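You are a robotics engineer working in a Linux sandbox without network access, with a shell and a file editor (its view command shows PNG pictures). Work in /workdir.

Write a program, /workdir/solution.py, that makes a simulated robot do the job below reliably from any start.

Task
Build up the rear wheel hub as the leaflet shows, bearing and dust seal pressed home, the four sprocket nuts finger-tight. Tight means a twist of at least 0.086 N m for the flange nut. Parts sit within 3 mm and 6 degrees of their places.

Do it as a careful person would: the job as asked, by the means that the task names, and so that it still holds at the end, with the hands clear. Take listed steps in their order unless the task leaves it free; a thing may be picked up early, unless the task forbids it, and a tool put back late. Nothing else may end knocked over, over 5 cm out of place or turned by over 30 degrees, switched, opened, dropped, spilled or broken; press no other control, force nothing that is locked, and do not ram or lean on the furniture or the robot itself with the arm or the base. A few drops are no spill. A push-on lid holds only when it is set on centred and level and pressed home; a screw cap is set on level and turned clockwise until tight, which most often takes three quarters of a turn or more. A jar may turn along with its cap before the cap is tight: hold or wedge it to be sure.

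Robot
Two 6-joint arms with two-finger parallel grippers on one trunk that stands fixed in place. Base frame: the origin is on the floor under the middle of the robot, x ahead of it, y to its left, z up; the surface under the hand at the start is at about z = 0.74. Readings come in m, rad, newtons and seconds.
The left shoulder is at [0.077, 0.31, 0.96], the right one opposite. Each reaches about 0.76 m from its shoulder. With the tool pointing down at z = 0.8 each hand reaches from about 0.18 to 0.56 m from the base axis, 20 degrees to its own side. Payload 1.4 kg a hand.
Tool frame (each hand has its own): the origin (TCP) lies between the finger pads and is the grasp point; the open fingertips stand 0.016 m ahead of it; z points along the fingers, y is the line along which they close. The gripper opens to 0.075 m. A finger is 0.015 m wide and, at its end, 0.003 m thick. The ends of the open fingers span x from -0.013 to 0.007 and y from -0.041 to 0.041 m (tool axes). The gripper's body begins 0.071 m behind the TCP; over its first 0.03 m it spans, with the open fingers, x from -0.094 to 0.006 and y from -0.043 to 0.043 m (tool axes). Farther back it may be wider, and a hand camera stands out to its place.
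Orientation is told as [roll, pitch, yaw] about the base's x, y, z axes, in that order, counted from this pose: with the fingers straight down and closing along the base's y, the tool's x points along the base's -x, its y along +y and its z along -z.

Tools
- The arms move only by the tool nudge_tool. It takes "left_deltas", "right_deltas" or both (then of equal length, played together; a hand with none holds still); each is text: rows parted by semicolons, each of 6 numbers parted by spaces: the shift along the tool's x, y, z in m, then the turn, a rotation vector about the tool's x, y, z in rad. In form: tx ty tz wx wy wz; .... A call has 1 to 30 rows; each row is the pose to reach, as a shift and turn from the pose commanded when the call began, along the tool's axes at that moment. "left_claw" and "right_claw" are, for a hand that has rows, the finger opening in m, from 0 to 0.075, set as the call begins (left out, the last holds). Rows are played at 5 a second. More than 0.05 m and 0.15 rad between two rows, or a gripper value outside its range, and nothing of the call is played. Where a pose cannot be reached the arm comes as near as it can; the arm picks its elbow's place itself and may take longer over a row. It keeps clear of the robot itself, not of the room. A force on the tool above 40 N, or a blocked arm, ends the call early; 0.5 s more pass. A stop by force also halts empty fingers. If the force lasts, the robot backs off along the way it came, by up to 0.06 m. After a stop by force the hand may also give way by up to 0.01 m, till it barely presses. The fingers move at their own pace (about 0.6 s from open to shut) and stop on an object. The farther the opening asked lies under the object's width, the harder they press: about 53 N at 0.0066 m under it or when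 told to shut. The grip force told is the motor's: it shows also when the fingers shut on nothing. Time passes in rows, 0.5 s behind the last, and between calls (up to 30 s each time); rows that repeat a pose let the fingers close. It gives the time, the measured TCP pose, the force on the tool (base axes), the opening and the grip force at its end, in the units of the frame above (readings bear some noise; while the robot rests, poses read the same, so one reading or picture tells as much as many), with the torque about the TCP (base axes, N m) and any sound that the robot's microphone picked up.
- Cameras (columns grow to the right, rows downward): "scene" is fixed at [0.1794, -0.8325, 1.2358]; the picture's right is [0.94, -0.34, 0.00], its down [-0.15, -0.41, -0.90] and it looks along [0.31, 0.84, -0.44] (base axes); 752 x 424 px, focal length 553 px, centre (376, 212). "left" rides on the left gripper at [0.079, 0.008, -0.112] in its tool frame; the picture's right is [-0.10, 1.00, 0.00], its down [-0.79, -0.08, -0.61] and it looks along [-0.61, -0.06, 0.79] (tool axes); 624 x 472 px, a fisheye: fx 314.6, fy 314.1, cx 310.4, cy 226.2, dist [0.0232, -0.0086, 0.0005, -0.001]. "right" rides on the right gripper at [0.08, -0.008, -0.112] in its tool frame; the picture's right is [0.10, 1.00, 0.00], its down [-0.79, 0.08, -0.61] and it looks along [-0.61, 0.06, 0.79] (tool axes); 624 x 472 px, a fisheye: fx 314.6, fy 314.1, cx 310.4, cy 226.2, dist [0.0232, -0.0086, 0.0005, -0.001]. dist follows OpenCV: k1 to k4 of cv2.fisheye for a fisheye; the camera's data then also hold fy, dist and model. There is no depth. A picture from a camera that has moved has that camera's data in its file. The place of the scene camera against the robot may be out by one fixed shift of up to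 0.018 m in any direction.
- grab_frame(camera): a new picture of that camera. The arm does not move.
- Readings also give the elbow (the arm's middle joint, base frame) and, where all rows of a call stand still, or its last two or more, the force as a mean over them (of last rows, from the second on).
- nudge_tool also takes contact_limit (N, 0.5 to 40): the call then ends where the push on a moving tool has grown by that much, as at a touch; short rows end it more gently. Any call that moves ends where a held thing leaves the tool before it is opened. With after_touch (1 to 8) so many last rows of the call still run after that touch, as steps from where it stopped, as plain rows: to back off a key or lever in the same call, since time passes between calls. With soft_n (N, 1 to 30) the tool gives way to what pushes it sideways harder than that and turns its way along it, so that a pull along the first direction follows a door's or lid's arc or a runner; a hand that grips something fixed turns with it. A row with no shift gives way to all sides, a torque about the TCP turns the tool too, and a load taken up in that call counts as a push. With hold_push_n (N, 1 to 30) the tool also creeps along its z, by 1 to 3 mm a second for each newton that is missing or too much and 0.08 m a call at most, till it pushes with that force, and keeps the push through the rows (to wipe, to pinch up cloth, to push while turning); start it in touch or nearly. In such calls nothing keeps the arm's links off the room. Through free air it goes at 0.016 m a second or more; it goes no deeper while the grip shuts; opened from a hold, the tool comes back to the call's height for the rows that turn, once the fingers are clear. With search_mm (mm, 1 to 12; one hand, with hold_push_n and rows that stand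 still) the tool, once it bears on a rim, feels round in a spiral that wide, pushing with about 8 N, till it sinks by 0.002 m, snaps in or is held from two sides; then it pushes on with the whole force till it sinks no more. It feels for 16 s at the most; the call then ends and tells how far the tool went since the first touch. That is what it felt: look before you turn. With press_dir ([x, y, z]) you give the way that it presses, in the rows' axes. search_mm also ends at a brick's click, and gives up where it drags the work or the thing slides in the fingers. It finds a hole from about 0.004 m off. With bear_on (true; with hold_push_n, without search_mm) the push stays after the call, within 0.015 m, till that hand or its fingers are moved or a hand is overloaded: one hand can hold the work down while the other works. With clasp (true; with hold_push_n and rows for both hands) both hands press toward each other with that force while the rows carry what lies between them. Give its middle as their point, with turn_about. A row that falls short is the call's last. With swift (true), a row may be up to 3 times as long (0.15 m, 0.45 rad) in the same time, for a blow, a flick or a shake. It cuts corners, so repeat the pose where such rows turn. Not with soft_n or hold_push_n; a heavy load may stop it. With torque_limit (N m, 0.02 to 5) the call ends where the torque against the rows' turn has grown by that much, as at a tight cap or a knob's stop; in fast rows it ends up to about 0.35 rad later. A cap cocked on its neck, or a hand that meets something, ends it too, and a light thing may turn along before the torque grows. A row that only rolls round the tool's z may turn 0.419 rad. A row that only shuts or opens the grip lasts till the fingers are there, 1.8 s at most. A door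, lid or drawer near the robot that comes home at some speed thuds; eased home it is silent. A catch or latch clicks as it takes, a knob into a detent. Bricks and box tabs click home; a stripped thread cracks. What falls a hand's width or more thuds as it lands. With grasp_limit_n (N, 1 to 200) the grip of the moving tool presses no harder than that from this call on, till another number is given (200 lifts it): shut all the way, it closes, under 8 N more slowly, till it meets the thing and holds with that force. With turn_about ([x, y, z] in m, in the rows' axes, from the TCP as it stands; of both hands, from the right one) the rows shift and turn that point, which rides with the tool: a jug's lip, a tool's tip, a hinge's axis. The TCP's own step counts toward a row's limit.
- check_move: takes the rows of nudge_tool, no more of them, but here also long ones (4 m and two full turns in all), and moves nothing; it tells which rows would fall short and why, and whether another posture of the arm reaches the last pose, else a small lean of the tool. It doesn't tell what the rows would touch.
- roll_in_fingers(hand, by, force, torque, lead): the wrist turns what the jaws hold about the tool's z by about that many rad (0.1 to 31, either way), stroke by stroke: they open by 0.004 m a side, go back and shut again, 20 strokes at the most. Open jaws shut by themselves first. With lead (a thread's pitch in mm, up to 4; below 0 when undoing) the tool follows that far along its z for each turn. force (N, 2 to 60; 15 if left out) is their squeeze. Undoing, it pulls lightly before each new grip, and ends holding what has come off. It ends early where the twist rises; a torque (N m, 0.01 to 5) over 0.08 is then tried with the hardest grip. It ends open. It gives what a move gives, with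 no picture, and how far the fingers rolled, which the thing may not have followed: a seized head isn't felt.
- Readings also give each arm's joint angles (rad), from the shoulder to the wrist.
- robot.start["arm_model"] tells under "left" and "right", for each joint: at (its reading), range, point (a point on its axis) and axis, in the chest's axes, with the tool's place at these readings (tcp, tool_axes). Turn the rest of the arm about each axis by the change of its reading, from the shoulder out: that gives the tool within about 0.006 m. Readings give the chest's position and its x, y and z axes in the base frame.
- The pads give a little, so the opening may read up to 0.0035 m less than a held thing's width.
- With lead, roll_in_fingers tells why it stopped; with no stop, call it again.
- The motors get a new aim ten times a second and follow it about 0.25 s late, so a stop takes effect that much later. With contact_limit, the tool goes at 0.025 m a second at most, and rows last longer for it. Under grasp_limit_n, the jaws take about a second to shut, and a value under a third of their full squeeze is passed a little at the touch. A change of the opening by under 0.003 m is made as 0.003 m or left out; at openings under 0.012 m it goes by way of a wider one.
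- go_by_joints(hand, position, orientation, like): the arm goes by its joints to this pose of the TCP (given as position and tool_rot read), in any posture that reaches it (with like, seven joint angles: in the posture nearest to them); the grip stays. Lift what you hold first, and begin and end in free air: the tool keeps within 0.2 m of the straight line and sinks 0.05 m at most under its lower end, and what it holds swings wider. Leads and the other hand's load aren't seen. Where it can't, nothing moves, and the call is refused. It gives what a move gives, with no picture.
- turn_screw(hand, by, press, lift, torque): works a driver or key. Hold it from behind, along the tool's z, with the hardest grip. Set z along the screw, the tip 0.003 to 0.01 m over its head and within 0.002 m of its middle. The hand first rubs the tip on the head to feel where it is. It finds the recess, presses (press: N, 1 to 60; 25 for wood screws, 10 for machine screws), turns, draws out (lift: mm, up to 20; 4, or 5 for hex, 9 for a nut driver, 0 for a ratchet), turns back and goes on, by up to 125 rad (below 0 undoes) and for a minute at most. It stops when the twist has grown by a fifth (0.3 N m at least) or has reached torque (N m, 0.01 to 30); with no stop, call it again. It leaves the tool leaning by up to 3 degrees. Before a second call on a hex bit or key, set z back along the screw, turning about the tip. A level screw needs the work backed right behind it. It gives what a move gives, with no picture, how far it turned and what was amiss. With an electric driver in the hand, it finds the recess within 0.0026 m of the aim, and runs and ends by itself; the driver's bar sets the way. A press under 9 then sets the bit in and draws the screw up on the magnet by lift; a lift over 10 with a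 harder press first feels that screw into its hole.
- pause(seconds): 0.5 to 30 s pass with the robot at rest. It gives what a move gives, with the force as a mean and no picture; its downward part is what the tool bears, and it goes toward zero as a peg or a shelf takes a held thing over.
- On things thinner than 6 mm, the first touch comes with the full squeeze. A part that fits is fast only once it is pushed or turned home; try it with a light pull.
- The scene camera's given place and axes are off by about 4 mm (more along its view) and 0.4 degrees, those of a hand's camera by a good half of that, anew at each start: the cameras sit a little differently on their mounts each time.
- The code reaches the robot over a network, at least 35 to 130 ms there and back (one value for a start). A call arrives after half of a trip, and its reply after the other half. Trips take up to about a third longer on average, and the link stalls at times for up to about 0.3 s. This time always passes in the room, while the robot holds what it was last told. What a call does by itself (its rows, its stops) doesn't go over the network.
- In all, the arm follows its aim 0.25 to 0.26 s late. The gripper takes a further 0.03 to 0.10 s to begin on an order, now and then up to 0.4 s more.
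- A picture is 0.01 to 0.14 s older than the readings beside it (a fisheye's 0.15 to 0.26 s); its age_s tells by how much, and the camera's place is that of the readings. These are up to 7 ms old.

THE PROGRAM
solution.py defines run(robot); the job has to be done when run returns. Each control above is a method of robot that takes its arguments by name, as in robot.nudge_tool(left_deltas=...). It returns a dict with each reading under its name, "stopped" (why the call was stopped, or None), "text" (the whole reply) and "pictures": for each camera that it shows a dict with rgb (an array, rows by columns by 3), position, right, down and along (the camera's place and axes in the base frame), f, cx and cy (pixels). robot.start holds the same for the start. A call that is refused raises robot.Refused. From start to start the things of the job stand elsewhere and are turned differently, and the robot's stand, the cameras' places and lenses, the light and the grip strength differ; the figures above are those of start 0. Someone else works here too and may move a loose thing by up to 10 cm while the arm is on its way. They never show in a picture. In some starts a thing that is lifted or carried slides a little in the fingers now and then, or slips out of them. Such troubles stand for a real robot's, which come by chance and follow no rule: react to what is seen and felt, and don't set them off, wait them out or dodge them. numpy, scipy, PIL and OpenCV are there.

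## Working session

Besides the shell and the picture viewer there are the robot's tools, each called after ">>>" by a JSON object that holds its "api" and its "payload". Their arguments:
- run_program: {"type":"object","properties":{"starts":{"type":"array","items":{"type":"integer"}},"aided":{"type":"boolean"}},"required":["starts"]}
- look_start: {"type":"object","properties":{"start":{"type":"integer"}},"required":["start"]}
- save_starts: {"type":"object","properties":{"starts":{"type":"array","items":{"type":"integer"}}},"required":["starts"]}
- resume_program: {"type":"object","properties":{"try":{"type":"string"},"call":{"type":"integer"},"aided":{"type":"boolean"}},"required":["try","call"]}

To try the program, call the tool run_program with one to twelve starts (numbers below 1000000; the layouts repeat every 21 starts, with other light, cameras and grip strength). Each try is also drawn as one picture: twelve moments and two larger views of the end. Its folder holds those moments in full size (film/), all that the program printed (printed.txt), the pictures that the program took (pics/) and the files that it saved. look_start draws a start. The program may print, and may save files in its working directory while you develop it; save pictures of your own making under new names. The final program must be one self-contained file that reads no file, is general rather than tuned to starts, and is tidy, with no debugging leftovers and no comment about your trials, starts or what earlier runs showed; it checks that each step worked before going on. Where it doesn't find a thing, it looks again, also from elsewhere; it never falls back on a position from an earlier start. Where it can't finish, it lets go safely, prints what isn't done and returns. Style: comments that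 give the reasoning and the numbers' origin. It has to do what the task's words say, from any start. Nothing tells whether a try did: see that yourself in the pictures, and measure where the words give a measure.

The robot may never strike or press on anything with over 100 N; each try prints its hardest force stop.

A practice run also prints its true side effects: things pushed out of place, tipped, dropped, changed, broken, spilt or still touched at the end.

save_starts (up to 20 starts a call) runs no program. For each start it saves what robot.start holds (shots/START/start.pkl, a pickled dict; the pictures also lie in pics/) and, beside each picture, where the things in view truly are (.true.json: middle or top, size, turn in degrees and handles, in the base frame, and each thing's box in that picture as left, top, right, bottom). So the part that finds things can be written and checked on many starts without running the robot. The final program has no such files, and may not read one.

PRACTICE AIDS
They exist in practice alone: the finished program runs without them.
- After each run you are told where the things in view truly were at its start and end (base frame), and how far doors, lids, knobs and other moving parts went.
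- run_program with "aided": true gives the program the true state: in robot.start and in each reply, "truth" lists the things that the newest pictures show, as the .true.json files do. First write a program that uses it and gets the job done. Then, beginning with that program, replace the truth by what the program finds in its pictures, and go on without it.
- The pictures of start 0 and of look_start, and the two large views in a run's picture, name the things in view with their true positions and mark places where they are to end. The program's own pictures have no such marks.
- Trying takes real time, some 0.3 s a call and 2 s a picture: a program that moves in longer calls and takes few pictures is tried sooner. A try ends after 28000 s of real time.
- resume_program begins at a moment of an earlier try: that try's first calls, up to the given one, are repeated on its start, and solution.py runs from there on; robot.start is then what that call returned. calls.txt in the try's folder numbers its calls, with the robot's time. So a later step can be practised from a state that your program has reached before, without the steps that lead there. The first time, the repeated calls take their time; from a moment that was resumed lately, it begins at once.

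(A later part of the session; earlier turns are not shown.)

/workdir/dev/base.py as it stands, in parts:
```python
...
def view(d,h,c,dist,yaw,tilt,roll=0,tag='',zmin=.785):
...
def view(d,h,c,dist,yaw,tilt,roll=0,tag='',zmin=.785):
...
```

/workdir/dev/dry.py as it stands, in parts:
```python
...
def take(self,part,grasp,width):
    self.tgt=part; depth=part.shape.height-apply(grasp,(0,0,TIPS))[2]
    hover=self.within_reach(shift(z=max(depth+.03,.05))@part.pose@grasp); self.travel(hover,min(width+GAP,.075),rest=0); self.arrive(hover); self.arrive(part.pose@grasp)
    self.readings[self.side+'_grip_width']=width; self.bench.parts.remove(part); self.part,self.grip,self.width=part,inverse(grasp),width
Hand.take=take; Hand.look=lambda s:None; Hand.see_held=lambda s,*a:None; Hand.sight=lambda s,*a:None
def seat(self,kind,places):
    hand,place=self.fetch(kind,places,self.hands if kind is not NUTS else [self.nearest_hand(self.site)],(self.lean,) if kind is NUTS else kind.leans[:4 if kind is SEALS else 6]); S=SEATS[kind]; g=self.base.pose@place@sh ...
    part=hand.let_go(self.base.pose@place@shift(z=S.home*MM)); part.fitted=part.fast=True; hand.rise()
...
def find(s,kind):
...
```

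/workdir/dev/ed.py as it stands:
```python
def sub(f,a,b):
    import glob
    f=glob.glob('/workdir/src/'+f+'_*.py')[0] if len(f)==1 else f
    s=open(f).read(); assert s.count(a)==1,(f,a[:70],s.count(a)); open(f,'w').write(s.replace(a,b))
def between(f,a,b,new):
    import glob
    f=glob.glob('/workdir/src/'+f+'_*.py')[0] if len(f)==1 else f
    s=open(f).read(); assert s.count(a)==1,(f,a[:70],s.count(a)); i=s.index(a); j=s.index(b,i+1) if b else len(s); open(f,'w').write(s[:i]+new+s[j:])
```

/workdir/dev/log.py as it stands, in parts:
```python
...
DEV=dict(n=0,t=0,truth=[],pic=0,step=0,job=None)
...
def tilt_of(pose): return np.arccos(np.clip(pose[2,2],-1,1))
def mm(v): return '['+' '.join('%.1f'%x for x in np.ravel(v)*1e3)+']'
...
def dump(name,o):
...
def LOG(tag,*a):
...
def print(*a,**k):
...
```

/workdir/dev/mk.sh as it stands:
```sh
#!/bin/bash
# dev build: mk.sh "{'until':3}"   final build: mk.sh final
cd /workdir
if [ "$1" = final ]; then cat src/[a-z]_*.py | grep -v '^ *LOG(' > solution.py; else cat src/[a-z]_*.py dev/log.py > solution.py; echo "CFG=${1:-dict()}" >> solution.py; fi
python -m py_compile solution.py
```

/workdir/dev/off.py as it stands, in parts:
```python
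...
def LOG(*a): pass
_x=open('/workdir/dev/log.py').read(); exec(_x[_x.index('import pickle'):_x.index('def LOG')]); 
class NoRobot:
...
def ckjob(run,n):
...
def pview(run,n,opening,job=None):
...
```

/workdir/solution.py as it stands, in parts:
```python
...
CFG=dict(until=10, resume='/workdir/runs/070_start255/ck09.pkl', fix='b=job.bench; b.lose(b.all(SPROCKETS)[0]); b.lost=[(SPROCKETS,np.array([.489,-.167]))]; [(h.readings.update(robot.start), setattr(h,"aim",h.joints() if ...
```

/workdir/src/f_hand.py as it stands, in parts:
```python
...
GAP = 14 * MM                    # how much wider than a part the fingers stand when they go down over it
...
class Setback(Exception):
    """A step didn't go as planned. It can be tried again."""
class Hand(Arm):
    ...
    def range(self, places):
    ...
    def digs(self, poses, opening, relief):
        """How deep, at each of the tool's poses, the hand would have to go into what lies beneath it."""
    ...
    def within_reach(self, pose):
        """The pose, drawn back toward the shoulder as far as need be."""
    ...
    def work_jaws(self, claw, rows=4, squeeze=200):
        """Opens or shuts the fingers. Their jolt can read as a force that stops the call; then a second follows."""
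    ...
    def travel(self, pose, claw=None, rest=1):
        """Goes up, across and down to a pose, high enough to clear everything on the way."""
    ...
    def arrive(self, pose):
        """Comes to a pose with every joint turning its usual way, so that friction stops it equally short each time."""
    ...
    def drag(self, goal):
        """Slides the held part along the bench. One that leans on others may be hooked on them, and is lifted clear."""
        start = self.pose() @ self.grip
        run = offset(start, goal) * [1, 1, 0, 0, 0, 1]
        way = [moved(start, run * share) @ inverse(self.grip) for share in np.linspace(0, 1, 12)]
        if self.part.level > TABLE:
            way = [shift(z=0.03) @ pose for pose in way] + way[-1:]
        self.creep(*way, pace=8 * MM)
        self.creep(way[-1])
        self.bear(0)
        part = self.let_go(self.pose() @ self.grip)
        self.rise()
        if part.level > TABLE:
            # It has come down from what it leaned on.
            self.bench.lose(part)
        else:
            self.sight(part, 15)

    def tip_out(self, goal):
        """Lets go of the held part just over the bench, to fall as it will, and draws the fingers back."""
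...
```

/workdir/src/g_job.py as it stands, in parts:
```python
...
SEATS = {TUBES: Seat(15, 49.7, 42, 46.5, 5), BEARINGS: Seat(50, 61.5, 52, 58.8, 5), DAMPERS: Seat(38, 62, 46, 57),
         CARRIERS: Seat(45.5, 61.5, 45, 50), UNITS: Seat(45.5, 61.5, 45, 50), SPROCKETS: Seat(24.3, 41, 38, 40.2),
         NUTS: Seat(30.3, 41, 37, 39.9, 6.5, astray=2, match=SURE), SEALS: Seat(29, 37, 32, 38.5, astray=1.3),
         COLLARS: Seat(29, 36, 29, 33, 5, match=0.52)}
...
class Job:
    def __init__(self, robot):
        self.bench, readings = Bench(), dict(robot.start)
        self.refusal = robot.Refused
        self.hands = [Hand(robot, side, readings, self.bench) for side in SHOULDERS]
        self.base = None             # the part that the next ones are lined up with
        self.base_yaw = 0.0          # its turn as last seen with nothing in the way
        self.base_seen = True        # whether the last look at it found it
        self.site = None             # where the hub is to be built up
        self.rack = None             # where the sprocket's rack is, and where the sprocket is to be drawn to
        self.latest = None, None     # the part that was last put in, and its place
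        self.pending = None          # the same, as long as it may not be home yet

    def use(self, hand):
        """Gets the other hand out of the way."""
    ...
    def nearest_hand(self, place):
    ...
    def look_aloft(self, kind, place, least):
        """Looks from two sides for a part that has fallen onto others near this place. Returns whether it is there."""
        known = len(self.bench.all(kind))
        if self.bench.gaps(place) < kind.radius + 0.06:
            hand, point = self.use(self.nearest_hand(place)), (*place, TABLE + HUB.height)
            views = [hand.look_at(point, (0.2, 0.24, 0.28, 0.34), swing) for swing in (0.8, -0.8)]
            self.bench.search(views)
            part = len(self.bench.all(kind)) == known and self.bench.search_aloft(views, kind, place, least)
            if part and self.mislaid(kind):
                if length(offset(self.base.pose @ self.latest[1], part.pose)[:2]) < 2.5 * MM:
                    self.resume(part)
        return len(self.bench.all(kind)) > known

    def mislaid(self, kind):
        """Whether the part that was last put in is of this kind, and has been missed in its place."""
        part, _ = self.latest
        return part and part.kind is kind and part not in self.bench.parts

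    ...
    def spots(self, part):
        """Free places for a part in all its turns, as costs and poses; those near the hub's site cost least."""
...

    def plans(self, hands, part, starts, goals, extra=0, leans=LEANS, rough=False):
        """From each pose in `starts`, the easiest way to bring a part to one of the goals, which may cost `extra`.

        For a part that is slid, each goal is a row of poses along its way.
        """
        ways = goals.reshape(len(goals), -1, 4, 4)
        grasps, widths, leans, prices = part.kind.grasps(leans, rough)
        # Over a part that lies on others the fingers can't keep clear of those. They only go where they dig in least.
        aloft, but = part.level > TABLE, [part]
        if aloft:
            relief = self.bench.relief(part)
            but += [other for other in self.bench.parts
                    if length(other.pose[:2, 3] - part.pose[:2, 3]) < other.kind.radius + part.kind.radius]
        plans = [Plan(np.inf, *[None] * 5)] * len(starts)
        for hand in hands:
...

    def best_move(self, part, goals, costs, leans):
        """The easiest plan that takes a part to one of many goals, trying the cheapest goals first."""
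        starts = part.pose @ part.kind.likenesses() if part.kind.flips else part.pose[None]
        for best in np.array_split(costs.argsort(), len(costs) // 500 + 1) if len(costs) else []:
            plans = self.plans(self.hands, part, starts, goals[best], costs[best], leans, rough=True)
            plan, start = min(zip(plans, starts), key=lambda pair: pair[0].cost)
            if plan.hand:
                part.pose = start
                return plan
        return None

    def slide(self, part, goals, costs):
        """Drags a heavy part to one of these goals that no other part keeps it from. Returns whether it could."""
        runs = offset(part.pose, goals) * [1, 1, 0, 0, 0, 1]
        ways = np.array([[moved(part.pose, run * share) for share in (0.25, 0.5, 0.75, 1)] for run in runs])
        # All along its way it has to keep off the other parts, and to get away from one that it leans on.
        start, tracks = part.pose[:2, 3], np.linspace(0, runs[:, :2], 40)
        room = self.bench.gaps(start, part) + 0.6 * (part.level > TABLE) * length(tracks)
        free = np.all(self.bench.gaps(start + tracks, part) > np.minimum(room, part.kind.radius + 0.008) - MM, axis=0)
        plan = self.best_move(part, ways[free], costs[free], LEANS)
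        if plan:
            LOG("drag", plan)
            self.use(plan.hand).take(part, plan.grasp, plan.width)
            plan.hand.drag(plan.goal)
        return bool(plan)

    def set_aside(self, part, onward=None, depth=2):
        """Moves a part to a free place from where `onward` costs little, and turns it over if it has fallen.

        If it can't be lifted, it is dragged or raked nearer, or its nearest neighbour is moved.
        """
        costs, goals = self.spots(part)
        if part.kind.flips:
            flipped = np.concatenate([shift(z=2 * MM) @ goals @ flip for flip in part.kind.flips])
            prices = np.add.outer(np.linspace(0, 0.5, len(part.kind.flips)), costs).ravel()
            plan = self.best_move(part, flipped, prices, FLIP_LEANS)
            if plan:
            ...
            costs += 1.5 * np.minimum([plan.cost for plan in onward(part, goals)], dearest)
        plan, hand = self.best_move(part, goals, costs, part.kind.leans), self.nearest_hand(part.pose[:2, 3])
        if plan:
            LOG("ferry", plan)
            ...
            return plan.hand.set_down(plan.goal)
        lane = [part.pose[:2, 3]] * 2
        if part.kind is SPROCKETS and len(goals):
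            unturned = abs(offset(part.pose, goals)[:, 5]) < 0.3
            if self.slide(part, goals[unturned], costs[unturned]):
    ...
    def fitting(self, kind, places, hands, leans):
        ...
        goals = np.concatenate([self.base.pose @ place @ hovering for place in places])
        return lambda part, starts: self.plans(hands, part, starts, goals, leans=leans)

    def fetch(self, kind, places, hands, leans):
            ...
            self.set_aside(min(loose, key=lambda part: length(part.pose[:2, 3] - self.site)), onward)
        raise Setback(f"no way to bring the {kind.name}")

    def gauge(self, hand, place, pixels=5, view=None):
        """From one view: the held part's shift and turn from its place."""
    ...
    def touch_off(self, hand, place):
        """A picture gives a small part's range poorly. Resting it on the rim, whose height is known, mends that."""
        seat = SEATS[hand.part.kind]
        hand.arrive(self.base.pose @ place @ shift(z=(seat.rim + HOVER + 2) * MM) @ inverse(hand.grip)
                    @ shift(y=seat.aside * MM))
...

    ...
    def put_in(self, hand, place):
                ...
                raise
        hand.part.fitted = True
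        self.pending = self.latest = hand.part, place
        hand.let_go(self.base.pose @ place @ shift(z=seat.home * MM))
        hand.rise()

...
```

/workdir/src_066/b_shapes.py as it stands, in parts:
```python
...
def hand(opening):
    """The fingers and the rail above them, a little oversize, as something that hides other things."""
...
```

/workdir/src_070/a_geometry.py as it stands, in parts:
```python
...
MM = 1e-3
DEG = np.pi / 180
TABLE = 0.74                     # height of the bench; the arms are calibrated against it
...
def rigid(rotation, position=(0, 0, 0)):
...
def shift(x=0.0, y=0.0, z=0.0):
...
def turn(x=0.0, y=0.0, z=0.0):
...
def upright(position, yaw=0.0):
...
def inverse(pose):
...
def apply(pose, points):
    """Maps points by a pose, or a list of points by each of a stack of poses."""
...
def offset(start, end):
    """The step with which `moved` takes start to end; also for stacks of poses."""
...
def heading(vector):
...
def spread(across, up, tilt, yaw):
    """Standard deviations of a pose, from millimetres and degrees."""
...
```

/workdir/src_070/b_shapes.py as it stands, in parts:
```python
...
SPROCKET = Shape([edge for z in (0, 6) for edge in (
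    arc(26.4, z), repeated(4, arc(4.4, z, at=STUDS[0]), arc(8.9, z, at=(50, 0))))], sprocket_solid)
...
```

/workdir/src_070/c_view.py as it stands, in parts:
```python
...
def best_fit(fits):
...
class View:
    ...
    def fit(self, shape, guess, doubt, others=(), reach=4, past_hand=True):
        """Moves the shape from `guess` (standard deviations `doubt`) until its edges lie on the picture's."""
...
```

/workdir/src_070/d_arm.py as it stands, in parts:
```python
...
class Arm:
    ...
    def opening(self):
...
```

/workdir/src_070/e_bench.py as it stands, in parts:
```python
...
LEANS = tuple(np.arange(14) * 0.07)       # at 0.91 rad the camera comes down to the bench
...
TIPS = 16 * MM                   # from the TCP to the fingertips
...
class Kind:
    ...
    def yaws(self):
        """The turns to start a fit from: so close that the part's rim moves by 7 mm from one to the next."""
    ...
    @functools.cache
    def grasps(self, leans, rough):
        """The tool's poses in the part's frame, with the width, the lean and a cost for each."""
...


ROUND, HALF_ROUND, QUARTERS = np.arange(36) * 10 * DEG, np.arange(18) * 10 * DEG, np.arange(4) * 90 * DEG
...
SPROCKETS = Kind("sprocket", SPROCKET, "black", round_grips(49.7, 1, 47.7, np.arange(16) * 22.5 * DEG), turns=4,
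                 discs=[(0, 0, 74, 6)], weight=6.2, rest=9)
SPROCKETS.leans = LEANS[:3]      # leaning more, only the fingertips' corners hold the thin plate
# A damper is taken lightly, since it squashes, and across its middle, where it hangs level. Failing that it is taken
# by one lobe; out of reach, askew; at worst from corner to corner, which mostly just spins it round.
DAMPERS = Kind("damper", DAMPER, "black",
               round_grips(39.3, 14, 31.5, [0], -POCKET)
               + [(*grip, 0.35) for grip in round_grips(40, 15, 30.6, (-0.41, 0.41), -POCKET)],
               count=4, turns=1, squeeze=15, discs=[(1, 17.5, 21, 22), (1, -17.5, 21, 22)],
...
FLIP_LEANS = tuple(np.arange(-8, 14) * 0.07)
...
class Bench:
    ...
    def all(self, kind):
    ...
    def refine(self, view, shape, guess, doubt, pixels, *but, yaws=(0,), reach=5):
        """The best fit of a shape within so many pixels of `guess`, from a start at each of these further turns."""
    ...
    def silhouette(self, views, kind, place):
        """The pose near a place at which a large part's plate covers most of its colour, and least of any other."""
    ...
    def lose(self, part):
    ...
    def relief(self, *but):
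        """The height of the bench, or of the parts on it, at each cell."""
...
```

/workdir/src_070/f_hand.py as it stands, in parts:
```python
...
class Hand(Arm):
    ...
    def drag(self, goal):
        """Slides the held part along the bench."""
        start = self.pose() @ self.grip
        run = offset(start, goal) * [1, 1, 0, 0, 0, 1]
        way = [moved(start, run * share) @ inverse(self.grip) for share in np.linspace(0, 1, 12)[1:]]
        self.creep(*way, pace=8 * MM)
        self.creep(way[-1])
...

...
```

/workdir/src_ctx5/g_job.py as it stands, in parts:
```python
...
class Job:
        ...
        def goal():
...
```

```bash
cd /workdir; cut -c1-150 runs/071_start255/log.txt | grep -v "identify\|patch\|sight sp.* m 0.[34]\|aloft.*\[0.[34]" | head -70
```

```text
#542 t964 find sprocket [ 0.489 -0.167] ['sprocket']
#546 t972 sight sprocket m 0.84 moved [1.8 -2.4 -0.2 0.0 -0.4 -0.3] z 62.5
#546 t972 aloft sprocket 0 s 0.00 [0.88 0.84] [495.9 -137.3 802.5] tilt 48 TRUE ('[-5.9 3.3 -74.5]', 48, 'h155')
#546 t972 ferry nut right lean 0.00 cost 1.06 [533.0 -247.9] -> [420.0 -0.0]
#551 t1009 sight nut m 0.39 moved [0.0 0.0 0.2 0.0 0.0 0.0] z 0.2
#553 t1011 miss [-0.1 0.5 -0.6 -0.0 0.1 -0.2]
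#555 t1014 grip w12.2 m 0.48 off [-2.1 0.7 -0.7 0.0 0.2 -0.4]
#559 t1022   held m 0.61 slid [-1.4 1.6 -0.2 0.7 0.2 -0.5]
#564 t1030 ferry nut right lean 0.00 cost 1.18 [540.0 -350.3] -> [420.0 60.0]
#572 t1043 miss [-1.4 0.5 -0.5 0.3 0.1 -1.3]
#574 t1046 grip w12.2 m 0.42 off [-0.7 0.9 -0.4 0.5 0.2 0.8]
#583 t1064 ferry nut right lean 0.00 cost 0.42 [419.0 -0.9] -> [460.0 -540.0]
#591 t1077 miss [-0.2 0.6 -2.6 0.1 0.1 0.6]
#593 t1079 miss [-1.6 -0.0 -1.1 -0.1 0.2 -0.9]
#595 t1082 grip w12.2 m 0.68 off [0.1 1.6 -0.4 0.2 -0.3 -0.9]
#604 t1100 ferry nut left lean 0.00 cost 0.81 [469.0 19.6] -> [420.0 -0.0]
#614 t1118 miss [0.0 0.3 -0.4 -0.1 0.3 0.9]
#616 t1120 grip w12.2 m 0.70 off [0.6 0.5 -0.4 0.3 0.1 2.1]
#625 t1136 drag sprocket left lean 0.56 cost 2.46 [495.9 -137.3] -> [540.0 -0.0]
#631 t1146 >> Setback: the hand doesn't reach that far
#632 t1148 drag sprocket left lean 0.63 cost 2.24 [498.2 -131.5] -> [540.0 -0.0]
#640 t1160 miss [-1.2 0.3 1.2 0.9 -0.9 -0.3]
#642 t1162 miss [-1.5 1.6 -0.2 0.3 -0.2 0.0]
#644 t1164 miss [0.8 1.3 0.9 0.2 -0.1 0.0]
#646 t1166 grip w48.2 m 0.45 off [-3.5 -3.7 1.5 -0.7 0.7 1.4]
#657 t1192 find sprocket [ 0.516 -0.015] ['sprocket']
#661 t1200 aloft sprocket 0 s 0.00 [0.89 0.84] [518.1 -20.7 803.7] tilt 36 TRUE ('[-6.1 0.7 -59.7]', 36, 'h124')
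#661 t1200 ferry sprocket left lean 0.00 cost 2.08 [518.1 -20.7] -> [520.0 40.0]
#666 t1221 sight sprocket m 0.73 moved [-2.1 -0.8 1.6 -0.3 0.0 0.1] z 65.3
#666 t1221 sight nut m 0.79 moved [-2.1 -1.5 0.2 0.0 0.0 -2.1] z 0.2
#670 t1226 miss [-0.7 1.6 0.0 -0.1 -0.3 -0.1]
#672 t1228 miss [-0.2 0.9 -0.4 -0.2 0.0 -0.2]
#674 t1230 grip w48.2 m 0.78 off [0.5 0.2 0.5 -0.2 0.3 -0.1]
#683 t1250 fetch sprocket right lean 0.00 cost 0.61 [542.0 33.8] -> [458.1 -179.2]
#688 t1259   YAW ERROR -20.3
#688 t1259   base m 0.33 [20.0 84.2 -1.4 0.5 0.9 0.9]
#688 t1259 >> Setback: the hub isn't where it was
#690 t1263   base m 0.72 [45.2 96.8 -1.8 -0.2 0.3 20.7]
#690 t1263 ferry nut right lean 0.00 cost 0.77 [418.6 -1.8] -> [440.0 -500.0]
#697 t1276 miss [2.1 -1.2 -1.5 -0.5 -0.1 0.4]
#699 t1278 miss [0.3 -0.8 -1.0 -0.3 -0.1 -0.6]
#701 t1280 grip w12.2 m 0.73 off [-0.0 -0.9 0.8 -0.1 -0.3 1.1]
#710 t1298 ferry nut right lean 0.00 cost 1.08 [418.6 59.8] -> [420.0 -560.0]
#718 t1312 miss [0.7 -0.4 0.2 -0.0 -0.0 -0.7]
#720 t1314 grip w12.2 m 0.75 off [0.1 0.6 0.8 0.2 -0.1 1.3]
#729 t1334 ferry nut right lean 0.00 cost 0.83 [441.8 -500.7] -> [500.0 -520.0]
#737 t1344 miss [1.8 -0.9 -1.3 -0.1 0.1 2.6]
#739 t1346 miss [-0.4 0.7 0.5 0.1 -0.1 0.1]
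#741 t1349 grip w12.2 m 0.68 off [-0.2 -1.0 0.8 0.1 0.4 0.7]
#750 t1364 ferry nut right lean 0.00 cost 0.59 [499.9 -519.7] -> [440.0 -500.0]
#758 t1374 miss [1.3 -1.2 1.2 0.2 -0.4 -2.5]
#760 t1376 miss [-1.2 0.8 -2.3 0.1 0.0 1.4]
#762 t1378 miss [-0.4 0.9 -0.8 0.1 0.0 0.7]
#764 t1381 grip w12.2 m 0.70 off [-0.2 -1.4 1.0 -0.3 0.2 1.4]
#773 t1396 ferry nut right lean 0.00 cost 0.83 [440.1 -500.1] -> [500.0 -520.0]
#781 t1407 miss [-1.5 -0.4 -0.3 -0.1 0.3 -0.8]
#783 t1410 grip w12.2 m 0.74 off [0.8 -0.7 1.2 -0.1 0.1 2.2]
#792 t1427 ferry nut right lean 0.07 cost 0.66 [499.8 -521.0] -> [440.0 -500.0]
#800 t1440 miss [-0.8 0.1 -1.2 -0.1 0.1 -1.5]
#802 t1443 grip w12.3 m 0.68 off [0.2 -1.1 1.6 -0.4 -0.1 -0.5]
#811 t1458 ferry nut right lean 0.00 cost 0.84 [439.8 -499.6] -> [500.0 -520.0]
#819 t1470 miss [-1.3 0.0 -0.3 0.1 0.1 -0.5]
#821 t1472 grip w12.2 m 0.75 off [0.6 0.3 2.0 -0.1 -0.4 0.9]
#830 t1487 >> Setback: no way to bring the sprocket
#831 t1488 ferry nut right lean 0.14 cost 0.68 [499.9 -520.3] -> [440.0 -500.0]
#835 t1494 sight nut m 0.74 moved [0.8 -2.4 0.3 0.0 0.0 2.6] z 0.3
#839 t1499 miss [-1.6 -1.5 1.1 0.0 0.1 1.2]
#841 t1501 miss [-0.7 -0.9 0.6 -0.1 0.3 -0.0]
#843 t1504 grip w12.2 m 0.80 off [0.0 -0.1 1.7 0.1 -0.1 -1.3]
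#852 t1518 ferry nut right lean 0.35 cost 1.00 [439.2 -500.4] -> [520.0 -540.0]
```

View /workdir/runs/071_start255/film.png

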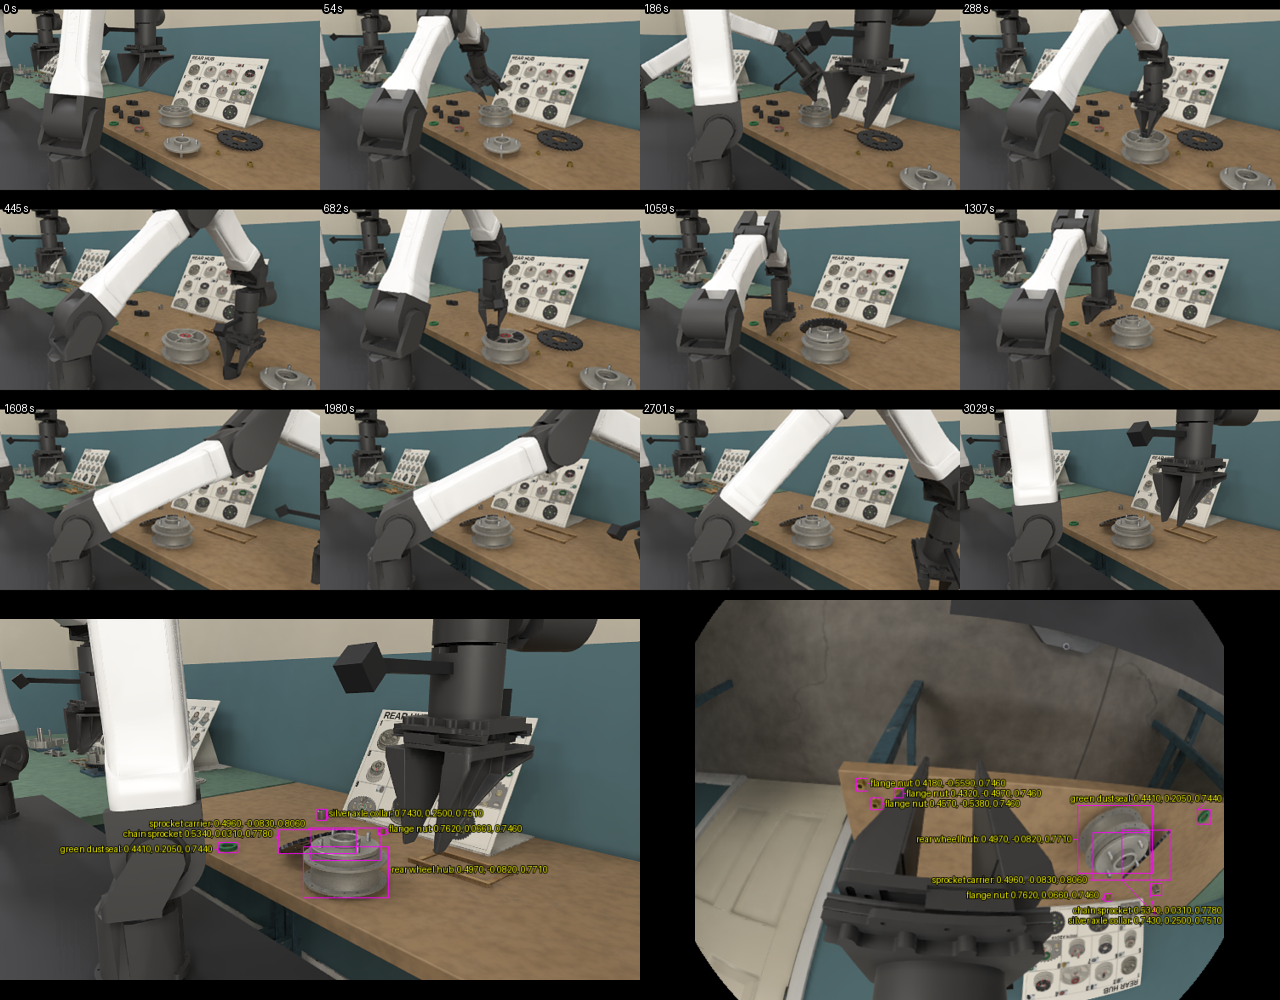

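```bash
cd /workdir && cat > /tmp/e4.py <<'E'
exec(open('/workdir/dev/ed.py').read())
sub('f','''        """Slides the held part along the bench. One that leans on others may be hooked on them, and is lifted clear."""
''','''        """Slides the held part along the bench."""
''')
sub('f','''for share in np.linspace(0, 1, 12)]
        if self.part.level > TABLE:
            way = [shift(z=0.03) @ pose for pose in way] + way[-1:]
''','''for share in np.linspace(0, 1, 12)[1:]]
''')
sub('f','''        self.bench.parts.remove(part)
        self.part, self.grip, self.width = part, inverse(view.tool) @ fit.pose, self.opening()
        LOG("grip", self, view, fit, grasp)
''','''        self.hold(part, inverse(view.tool) @ fit.pose)
        LOG("grip", self, view, fit, grasp)

    def pinch(self, part, grasp, width):
        """Grips a leaning plate by its faces. The camera then sees it edge-on, so the hand goes by earlier looks."""
        pose = part.pose @ grasp
        self.tried.append(pose)
        self.travel(self.within_reach(pose @ shift(z=-0.045)), width + GAP, rest=0)
        for back in (0.035, 0.015, 0):
            self.arrive(pose @ shift(z=-back))
            LOG("miss", offset(self.pose(), pose @ shift(z=-back)))
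        self.work_jaws(0, 7)
        if not -3.5 * MM < self.opening() - part.shape.height < 3 * MM:
            self.bench.lose(part)
            raise Setback(f"the fingers miss the {part.kind.name}")
        self.hold(part, inverse(self.pose()) @ part.pose)

    def hold(self, part, grip):
        self.bench.parts.remove(part)
        self.part, self.grip, self.width = part, grip, self.opening()
''')
sub('e','''SPROCKETS.leans = LEANS[:3]      # leaning more, only the fingertips' corners hold the thin plate
''','''SPROCKETS.leans = LEANS[:3]      # leaning more, only the fingertips' corners hold the thin plate
# Where it leans on something, it can be pinched by its faces, 24 mm deep. Counting it 16 mm thick leaves more room.
PINCHES = [np.array(column) for column in zip(*[
    (spin @ shift(0.05 + TIPS, 0, 3 * MM) @ turn(y=-np.pi / 2) @ turn(z=roll), 16 * MM, 0.0, 0.0)
    for spin in ALL_TURNS for roll in QUARTERS[1::2]])]
''')
sub('g','def plans(self, hands, part, starts, goals, extra=0, leans=LEANS, rough=False):','def plans(self, hands, part, starts, goals, choice, extra=0):')
sub('g','''        For a part that is slid, each goal is a row of poses along its way.
''','''        `choice` holds the grasps to choose from. For a part that is slid, each goal is a row of poses along its way.
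''')
sub('g','grasps, widths, leans, prices = part.kind.grasps(leans, rough)','grasps, widths, leans, prices = choice')
sub('g','def best_move(self, part, goals, costs, leans):','def best_move(self, part, goals, costs, choice):')
sub('g','goals[best], costs[best], leans, rough=True)','goals[best], choice, costs[best])')
sub('g','self.best_move(part, ways[free], costs[free], LEANS)','self.best_move(part, ways[free], costs[free], part.kind.grasps(LEANS))')
sub('g','self.best_move(part, flipped, prices, FLIP_LEANS)','self.best_move(part, flipped, prices, part.kind.grasps(FLIP_LEANS))')
sub('g','''        plan, hand = self.best_move(part, goals, costs, part.kind.leans), self.nearest_hand(part.pose[:2, 3])
''','''        plan = self.best_move(part, goals, costs, part.kind.grasps(part.kind.leans))
''')
sub('g','''        lane = [part.pose[:2, 3]] * 2
        if part.kind is SPROCKETS and len(goals):
''','''        lane, hand = [part.pose[:2, 3]] * 2, self.nearest_hand(part.pose[:2, 3])
        if part.kind is SPROCKETS and len(goals):
            if part.level > TABLE and self.unhook(part, goals, costs):
                return None
''')
sub('g','''    def set_aside(self, part, onward=None, depth=2):''','''    def unhook(self, part, goals, costs):
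        """Lifts a steeply leaning sprocket off, since dragged it may tow the hub along. Returns whether it could."""
        tilt = rigid(part.pose[:3, :3])
        standing = shift(z=3 * MM - apply(tilt, part.kind.hull)[:, 2].min()) @ goals @ tilt
        plan = tilt[2, 2] < np.cos(30 * DEG) and self.best_move(part, standing, costs, PINCHES)
        if plan:
            LOG("flip", plan)
            self.use(plan.hand).pinch(part, plan.grasp, plan.width)
            plan.hand.tip_out(plan.goal)
        return bool(plan)

    def set_aside(self, part, onward=None, depth=2):''')
sub('g','self.plans(hands, part, starts, goals, leans=leans)','self.plans(hands, part, starts, goals, part.kind.grasps(leans, rough=False))')
sub('e','def grasps(self, leans, rough):','def grasps(self, leans, rough=True):')
sub('g','''        raise Setback(f"no way to bring the {kind.name}")''','''        # It may not lie as it is thought to.
        self.bench.lose(self.find(kind)[0])
        raise Setback(f"no way to bring the {kind.name}")''')
E
python /tmp/e4.py; grep -n "class Spy" -A22 dev/log.py | cut -c1-200; grep -n "plans(\|grasps(\|best_move(" dev/dry.py dev/log.py dev/drop.py | head; ls runs/071_start255/k | head -20
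```

```text
13:class Spy:
14-    def __init__(s,robot): s.robot=robot; s.start=robot.start; s.Refused=robot.Refused
15-    def __getattr__(s,k):
16-        def f(**a):
17-            try: r=getattr(s.robot,k)(**a)
18-            except s.Refused as e: W('REFUSED',k,e); raise
19-            DEV['n']+=1; DEV['t']=r.get('time',DEV['t'])
20-            if k=='grab_frame': DEV['truth']=r.get('truth') or []
21-            elif extra(r) and 'go_by' not in k: W('  said:',extra(r)[:200])
22-            return r
23-        return f
24-def draw(view,items,name=None,half=None,size=400):
25-    pts=[]
26-    for shape,pose,*o in items:
27-        e=view.seen_edges(shape,pose,o[0] if o else ())
28-        if len(e)==0: continue
29-        _,px,n,_=view.trace(e,pose); m,c=view.nearest_edges(px,n,2); pts.append(np.c_[px,(abs(m)<.6)&(c>.5)])
30-    pts=np.vstack(pts) if pts else np.array([[312,230,0.]])
31-    c=(pts[:,:2].max(0)+pts[:,:2].min(0))/2; hw=half or max(45,np.ptp(pts[:,:2],axis=0).max()/2+15); sc=size/2/hw
32-    M=np.array([[sc,0,size/2-c[0]*sc],[0,sc,size/2-c[1]*sc]]); im=cv2.warpAffine(view.rgb[...,::-1].copy(),M,(size,size),flags=cv2.INTER_CUBIC)
33-    for u in pts: cv2.circle(im,tuple(int(v) for v in (u[:2]@M[:,:2].T+M[:,2])*16),14,(0,255,0) if u[2] else (0,0,255),-1,cv2.LINE_AA,4)
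34-    if name:
35-        os.makedirs('d',exist_ok=True); cv2.putText(im,name,(3,14),0,.5,(0,255,255),1); cv2.imwrite('d/'+name+'.jpg',im,[1,88])
0688_base.pkl
0690_base.pkl
```

```bash
cd /workdir && python - <<'E'
exec(open('/workdir/dev/ed.py').read())
sub('/workdir/dev/log.py',"            DEV['n']+=1; DEV['t']=r.get('time',DEV['t'])\n","            DEV['n']+=1; DEV['t']=r.get('time',DEV['t'])\n            if DEV['t']>CFG.get('tmax',4200): raise RuntimeError('tmax')\n")
E
cat > /tmp/p1.py <<'E'
exec(open('/workdir/dev/off.py').read())
import copy
job=ckjob('070_start255',540); b=job.bench; b.parts=[p for p in b.parts if p.kind is not SPROCKETS]
views=[pview('070_start255',n,.013,job) for n in (597,599)]
pose=b.silhouette(views,SPROCKETS,np.array([.489,-.167]))
for _ in range(3): pose=best_fit(b.refine(v,SPROCKET,pose,spread(8,8,8,6),8,yaws=SPROCKETS.yaws(),reach=9) for v in views).pose
rel=inverse(upright(job.base.pose[:3,3]))@pose; print(mm(pose[:3,3]),tilt_of(pose)/DEG,heading(pose[:3,2])/DEG)
pickle.dump(rel,open('/tmp/rel.pkl','wb'))
for run,n in (('070_start255',540),('070_start267',480)):
  n=[int(l.split()[0][1:]) for l in open(f'/workdir/runs/{run}/log.txt') if 'CHECKPOINT 9' in l][0]
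  for a in range(0,360,45):
    job=ckjob(run,n); b=job.bench; p=b.all(SPROCKETS)[0]; p.pose=upright(job.base.pose[:3,3],a*DEG)@rel; p.level=p.pose[2,3]
    t=time.time(); costs,goals=job.spots(p)
    f=job.best_move(p,goals,costs,p.kind.grasps(p.kind.leans)); t1=time.time()-t
    tilt=rigid(p.pose[:3,:3]); standing=shift(z=3*MM-apply(tilt,p.kind.hull)[:,2].min())@goals@tilt
    q=job.best_move(p,standing,costs,PINCHES)
    def d(q): 
        if not q: return 'none'
        T=p.pose@q.grasp; return '%s c%.2f tcp%s z%s dig%.1f ->%s'%(q.hand.side,q.cost,mm(T[:3,3]),np.round(T[:3,2],2),q.hand.digs(T,q.width+GAP,b.relief(p))/MM,mm(q.goal[:2,3]))
    print(run[-3:],'h%4.0f'%(heading(p.pose[:3,2])/DEG),len(goals),'ferry',d(f)[:12],'| pinch',d(q),'%.0f %.0fs'%(t1,time.time()-t))
E
python /tmp/p1.py
```

```text
[494.3 -134.5 802.3] 47.83904974618355 50.394430477902645
255 h  50 2088 ferry none | pinch right c0.67 tcp[456.6 -156.3 851.9] z[ 0.59  0.36 -0.72] dig0.0 ->[520.0 -480.0] 1 1s
255 h  95 2088 ferry left c1.55 t | pinch right c0.71 tcp[440.9 -164.3 851.9] z[ 0.17  0.67 -0.72] dig0.0 ->[520.0 -480.0] 1 1s
255 h 140 2088 ferry right c0.66  | pinch right c0.74 tcp[422.1 -190.8 847.4] z[-0.15  0.74 -0.65] dig0.0 ->[520.0 -480.0] 0 1s
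255 h-175 2088 ferry right c0.83  | pinch left c1.83 tcp[414.5 -125.8 827.5] z[-0.23 -0.91 -0.35] dig2.8 ->[600.0 -20.0] 0 1s
255 h-130 2088 ferry right c0.60  | pinch right c0.97 tcp[403.3 -171.6 837.8] z[ 0.27 -0.82 -0.51] dig0.0 ->[520.0 -480.0] 0 1s
255 h -85 2088 ferry right c0.61  | pinch right c0.66 tcp[426.7 -204.2 845.9] z[ 0.58 -0.52 -0.63] dig0.0 ->[520.0 -480.0] 0 1s
255 h -40 2088 ferry none | pinch right c0.64 tcp[460.0 -204.2 851.1] z[ 0.68 -0.19 -0.71] dig0.0 ->[520.0 -480.0] 1 1s
255 h   5 2088 ferry none | pinch right c0.66 tcp[473.7 -178.9 853.2] z[ 0.67  0.09 -0.74] dig0.0 ->[520.0 -480.0] 1 1s
267 h  50 5412 ferry left c0.41 t | pinch left c0.31 tcp[361.4 12.4 848.4] z[ 0.74  0.15 -0.65] dig0.0 ->[480.0 -220.0] 0 1s
267 h  95 5412 ferry left c0.32 t | pinch right c0.36 tcp[355.5 -9.0 852.9] z[ 0.17  0.67 -0.72] dig0.0 ->[500.0 -240.0] 0 1s
267 h 140 5412 ferry right c0.26  | pinch right c0.37 tcp[350.1 -25.7 852.9] z[-0.36  0.59 -0.72] dig0.0 ->[480.0 -220.0] 0 1s
267 h-175 5412 ferry right c0.24  | pinch left c0.48 tcp[339.4 20.4 838.9] z[-0.39 -0.77 -0.51] dig0.0 ->[480.0 -220.0] 0 1s
267 h-130 5412 ferry right c0.41  | pinch left c0.29 tcp[348.0 -25.6 852.2] z[-0.19 -0.68 -0.71] dig0.0 ->[480.0 -220.0] 0 1s
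267 h -85 5412 ferry right c0.21  | pinch left c0.22 tcp[341.3 -48.9 846.9] z[ 0.58 -0.52 -0.63] dig0.0 ->[480.0 -220.0] 0 1s
267 h -40 5412 ferry right c0.53  | pinch left c0.27 tcp[395.9 -22.1 852.9] z[ 0.36 -0.59 -0.72] dig0.0 ->[480.0 -220.0] 0 1s
267 h   5 5412 ferry none | pinch left c0.27 tcp[390.5 10.0 848.4] z[ 0.63 -0.42 -0.65] dig0.0 ->[480.0 -220.0] 2 2s
```

```bash
cd /workdir && dev/mk.sh "dict(until=10, tmax=1250, resume='/workdir/runs/070_start255/ck09.pkl', fix='b=job.bench; b.lose(b.all(SPROCKETS)[0]); b.lost=[(SPROCKETS,np.array([.489,-.167]))]; [(h.readings.update(robot.start), setattr(h,\"aim\",h.joints() if h.side==\"right\" else h.aim), setattr(h,\"adrift\",True)) for h in job.hands]')"
```

```text
(no output)
```

>>> {"api": "resume_program", "payload": {"try": "070_start255", "call": 591, "aided": true}}

```text
start 255: the program ran to its end; ended at 1251 s after 142 calls; force stops 0; side effects: none; picture: runs/072_start255/film.png
truly, at the start (base frame, m): rear wheel hub middle [0.648, 0.052, 0.771], turned -172.0 degrees; black distance tube middle [0.511, 0.258, 0.757], turned 60.0 degrees; rubber damper middle [0.687, 0.421, 0.751], turned 26.0 degrees; rubber damper middle [0.513, 0.17, 0.751], turned 8.0 degrees; rubber damper middle [0.606, 0.227, 0.751], turned -144.0 degrees; rubber damper middle [0.556, 0.368, 0.751], turned 145.0 degrees; sprocket carrier middle [0.468, -0.155, 0.761], turned 86.0 degrees; chain sprocket middle [0.663, -0.239, 0.75], turned -74.0 degrees; silver axle collar middle [0.743, 0.25, 0.751], turned 21.0 degrees; wheel bearing middle [0.475, 0.077, 0.746], turned -12.0 degrees; green dust seal middle [0.441, 0.205, 0.744], turned 75.0 degrees; flange nut middle [0.528, -0.248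, 0.746], turned 128.0 degrees; flange nut middle [0.464, 0.018, 0.746], turned -167.0 degrees; flange nut middle [0.762, 0.066, 0.746], turned 103.0 degrees; flange nut middle [0.535, -0.349, 0.746], turned -96.0 degrees
truly, at the end (base frame, m): rear wheel hub middle [0.454, -0.18, 0.771], turned -174.0 degrees; sprocket carrier middle [0.455, -0.18, 0.806], turned 6.0 degrees; chain sprocket middle [0.456, -0.181, 0.813], turned 97.0 degrees; silver axle collar middle [0.743, 0.25, 0.751], turned 21.0 degrees; wheel bearing middle [0.454, -0.18, 0.796], turned -35.0 degrees; green dust seal middle [0.441, 0.205, 0.744], turned 75.0 degrees; flange nut middle [0.528, -0.248, 0.746], turned 128.0 degrees; flange nut middle [0.464, 0.018, 0.746], turned -167.0 degrees; flange nut middle [0.762, 0.066, 0.746], turned 103.0 degrees; flange nut middle [0.535, -0.349, 0.746], turned -96.0 degrees
Setback: no sprocket lies on the bench
Setback: the fingers don't get round the sprocket
Setback: the fingers don't get round the sprocket
~~~~~~~~~^^^^^^^^^^^^
  File "solution.py", line 2381, in persevere
    self.recover()
    ~~~~~~~~~~~~^^
  File "solution.py", line 2368, in recover
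    hand.rise()
    ~~~~~~~~~^^
  File "solution.py", line 1359, in rise
    self.move(self.through(map(self.aim_for, poses), 0.02))
    ~~~~~~~~~^^^^^^^^^^^^^^^^^^^^^^^^^^^^^^^^^^^^^^^^^^^^^^
  File "solution.py", line 1333, in move
    stop = self.play(path, claw, **options)
  File "solution.py", line 615, in play
    reply = self.robot.nudge_tool(**options)
  File "solution.py", line 2432, in f
    if DEV['t']>CFG.get('tmax',4200): raise RuntimeError('tmax')
                                      ^^^^^^^^^^^^^^^^^^^^^^^^^^
RuntimeError: tmax

Not done: sprocket t=1251
```

```bash
cd /workdir; cut -c1-150 runs/072_start255/log.txt | grep "^#" | grep -v "identify\|patch\|sight sp.* m 0.[34]\|aloft.*\[0.[34]" | head -70
```

```text
#544 t968 find sprocket [ 0.489 -0.167] ['sprocket']
#548 t975 sight sprocket m 0.51 moved [0.1 -0.1 -5.4 0.6 2.0 1.9] z 74.1
#548 t975 sight sprocket m 0.72 moved [2.0 -1.9 -3.6 -2.3 -2.6 -0.3] z 70.5
#548 t975 aloft sprocket 0 s 0.00 [0.51 0.72] [460.4 -181.0 810.5] tilt 0 TRUE ('[-6.4 1.0 -0.5]', 0, 'h6')
#548 t975 sight sprocket m 0.57 moved [0.0 0.7 -3.7 4.9 3.5 0.7] z 70.6
#548 t975 sight sprocket m 0.71 moved [1.9 -1.9 -0.4 1.1 0.7 -0.2] z 70.2
#548 t975 aloft sprocket 0 s 0.00 [0.57 0.71] [460.5 -181.1 810.2] tilt 0 TRUE ('[-6.5 1.1 -0.2]', 0, 'h6')
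#548 t975 sight sprocket m 0.55 moved [2.6 4.7 0.1 -0.1 -0.4 -0.4] z 29.4
#550 t1008 sight nut m 0.46 moved [4.2 -6.0 0.3 0.0 0.0 -0.5] z 0.3
#550 t1008 find sprocket [ 0.489 -0.167] ['sprocket']
#552 t1010 find sprocket [ 0.55 -0.12] ['sprocket']
#554 t1013 find sprocket [ 0.4  -0.12] ['sprocket']
#557 t1018 sight nut m 0.69 moved [-3.7 6.9 0.5 0.0 0.0 3.2] z 0.5
#557 t1018 find sprocket [ 0.55 -0.28] ['sprocket']
#560 t1023 find sprocket [ 0.4  -0.28] ['sprocket']
#565 t1032 find sprocket [0.55 0.04] ['sprocket']
#568 t1038 find sprocket [0.55 0.52] ['sprocket']
#570 t1040 find sprocket [0.4  0.52] ['sprocket']
#574 t1048 find sprocket [ 0.7 -0.6] ['sprocket']
#577 t1052 find sprocket [ 0.4 -0.6] ['sprocket']
#581 t1061 find sprocket [0.7  0.52] ['sprocket']
#586 t1070 find sprocket [ 0.55 -0.6 ] ['sprocket']
#589 t1076 find sprocket [ 0.7  -0.12] ['sprocket']
#592 t1081 find sprocket [ 0.7  -0.44] ['sprocket']
#597 t1090 find sprocket [0.55 0.36] ['sprocket']
#601 t1098 find sprocket [ 0.7  -0.28] ['sprocket']
#604 t1103 find sprocket [ 0.4  -0.44] ['sprocket']
#608 t1109 find sprocket [0.4  0.36] ['sprocket']
#610 t1112 find sprocket [0.7  0.36] ['sprocket']
#613 t1117 find sprocket [0.55 0.2 ] ['sprocket']
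#617 t1125 find sprocket [ 0.55 -0.44] ['sprocket']
#621 t1134 find sprocket [0.55 0.04] ['sprocket']
#623 t1137 find sprocket [0.7  0.04] ['sprocket']
#626 t1142 find sprocket [0.4  0.04] ['sprocket']
#628 t1146 find sprocket [0.7 0.2] ['sprocket']
#633 t1155 find sprocket [ 0.4  -0.28] ['sprocket']
#635 t1158 find sprocket [ 0.55 -0.12] ['sprocket']
#639 t1166 find sprocket [0.4 0.2] ['sprocket']
#643 t1174 find sprocket [ 0.55 -0.28] ['sprocket']
#645 t1177 find sprocket [ 0.4  -0.12] ['sprocket']
#650 t1186 sight sprocket m 0.74 moved [0.9 0.1 -5.7 0.3 -4.4 1.6] z 70.3
#650 t1186 aloft sprocket 0 s 0.00 [0.73 0.75] [459.7 -180.7 810.0] tilt 0 TRUE ('[-5.7 0.7 -0.0]', 0, 'h6')
#650 t1186 >> Setback: no sprocket lies on the bench
#650 t1186 ferry sprocket right lean 0.00 cost 0.94 [459.7 -180.7] -> [500.0 -480.0]
#657 t1226 miss [0.4 0.8 -4.5 0.6 0.2 -0.2]
#659 t1228 miss [-0.7 0.5 -4.3 0.4 0.3 0.2]
#661 t1230 miss [0.2 0.8 -4.6 0.3 0.1 0.0]
#663 t1232 miss [0.1 1.0 -4.4 0.2 -0.1 -0.1]
#663 t1232 >> Setback: the fingers don't get round the sprocket
#664 t1233 ferry sprocket right lean 0.00 cost 0.94 [459.9 -179.1] -> [520.0 -480.0]
#672 t1243 miss [-0.3 -2.5 -4.1 -0.4 0.3 -0.2]
#674 t1245 miss [0.2 -2.2 -4.2 -0.3 0.1 0.1]
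#676 t1248 miss [-0.1 -2.4 -4.0 -0.4 -0.1 -0.2]
#678 t1250 miss [0.2 -2.0 -3.7 -0.8 -0.2 -0.2]
#678 t1250 >> Setback: the fingers don't get round the sprocket
#679 t1251 Traceback (most recent call last):
#679 t1251 >> Not done: sprocket t=1251
```

View /workdir/runs/072_start255/film.png

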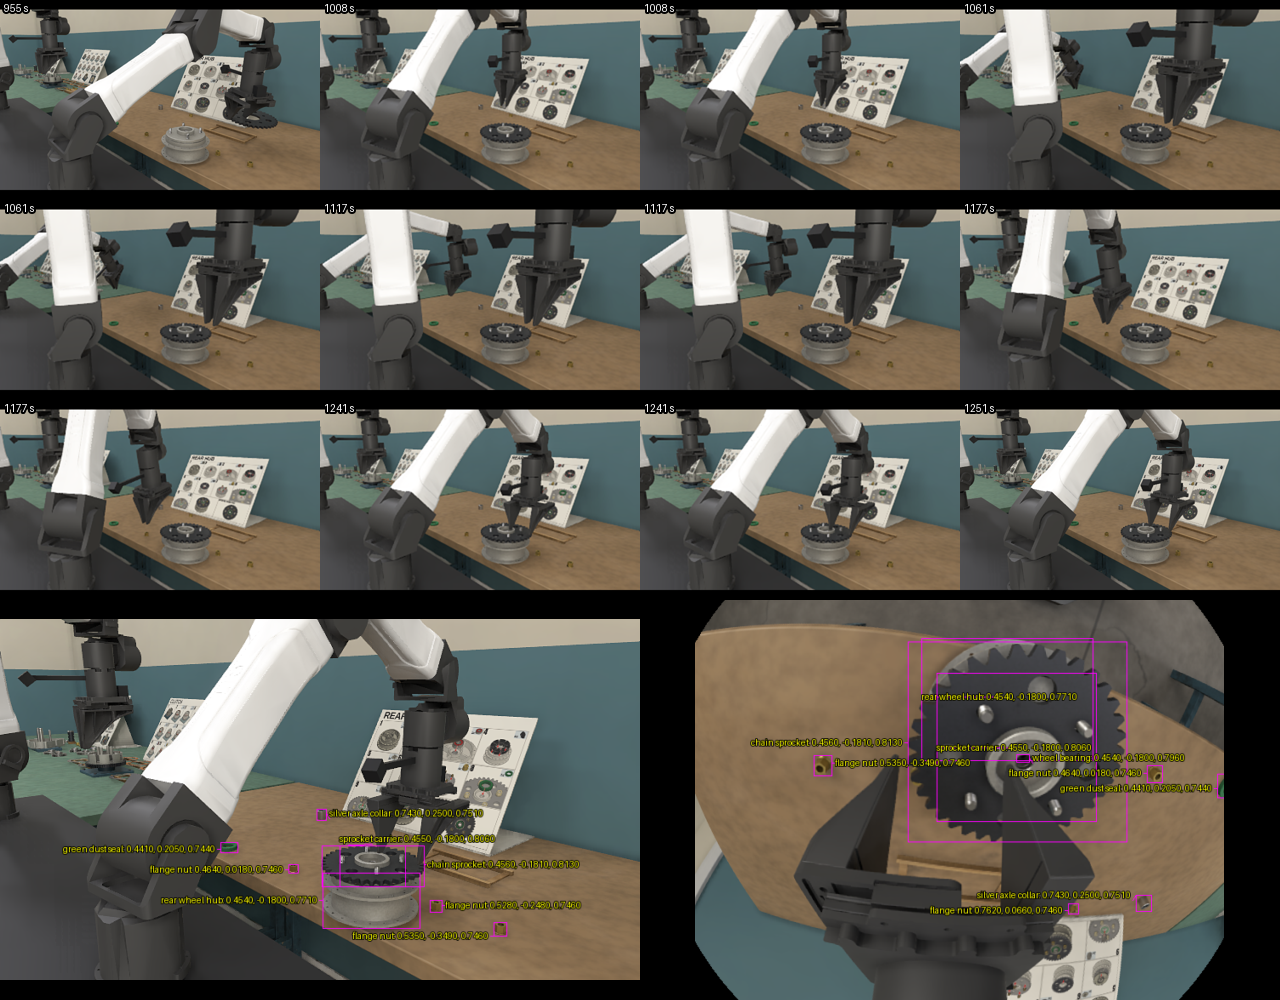

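```bash
cd /workdir && cat > /tmp/e5.py <<'E'
exec(open('/workdir/dev/ed.py').read())
sub('g','''        seat = SEATS[hand.part.kind]
        self.gauge(hand, place, 25,''','''        seat, self.latest = SEATS[hand.part.kind], (hand.part, place)
        self.gauge(hand, place, 25,''')
sub('g','''        hand.part.fitted = True
        self.pending = self.latest = hand.part, place
''','''        hand.part.fitted, self.pending = True, self.latest
''')
sub('g','part.pose)[:2]) < 2.5 * MM:','part.pose)[:2]) < 4 * MM:')
sub('g','# the part that was last put in, and its place','# the part that was last brought, and its place')
sub('g','''"""Whether the part that was last put in is of this kind, and has been missed in its place."""''','''"""Whether the part that was last brought is of this kind, and has been lost or missed in its place."""''')
E
python /tmp/e5.py; dev/mk.sh "dict(until=10, tmax=1200, resume='/workdir/runs/070_start255/ck09.pkl', fix='b=job.bench; b.lose(b.all(SPROCKETS)[0]); b.lost=[(SPROCKETS,np.array([.489,-.167]))]; [(h.readings.update(robot.start), setattr(h,\"aim\",h.joints() if h.side==\"right\" else h.aim), setattr(h,\"adrift\",True)) for h in job.hands]')"
```

```text
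(no output)
```

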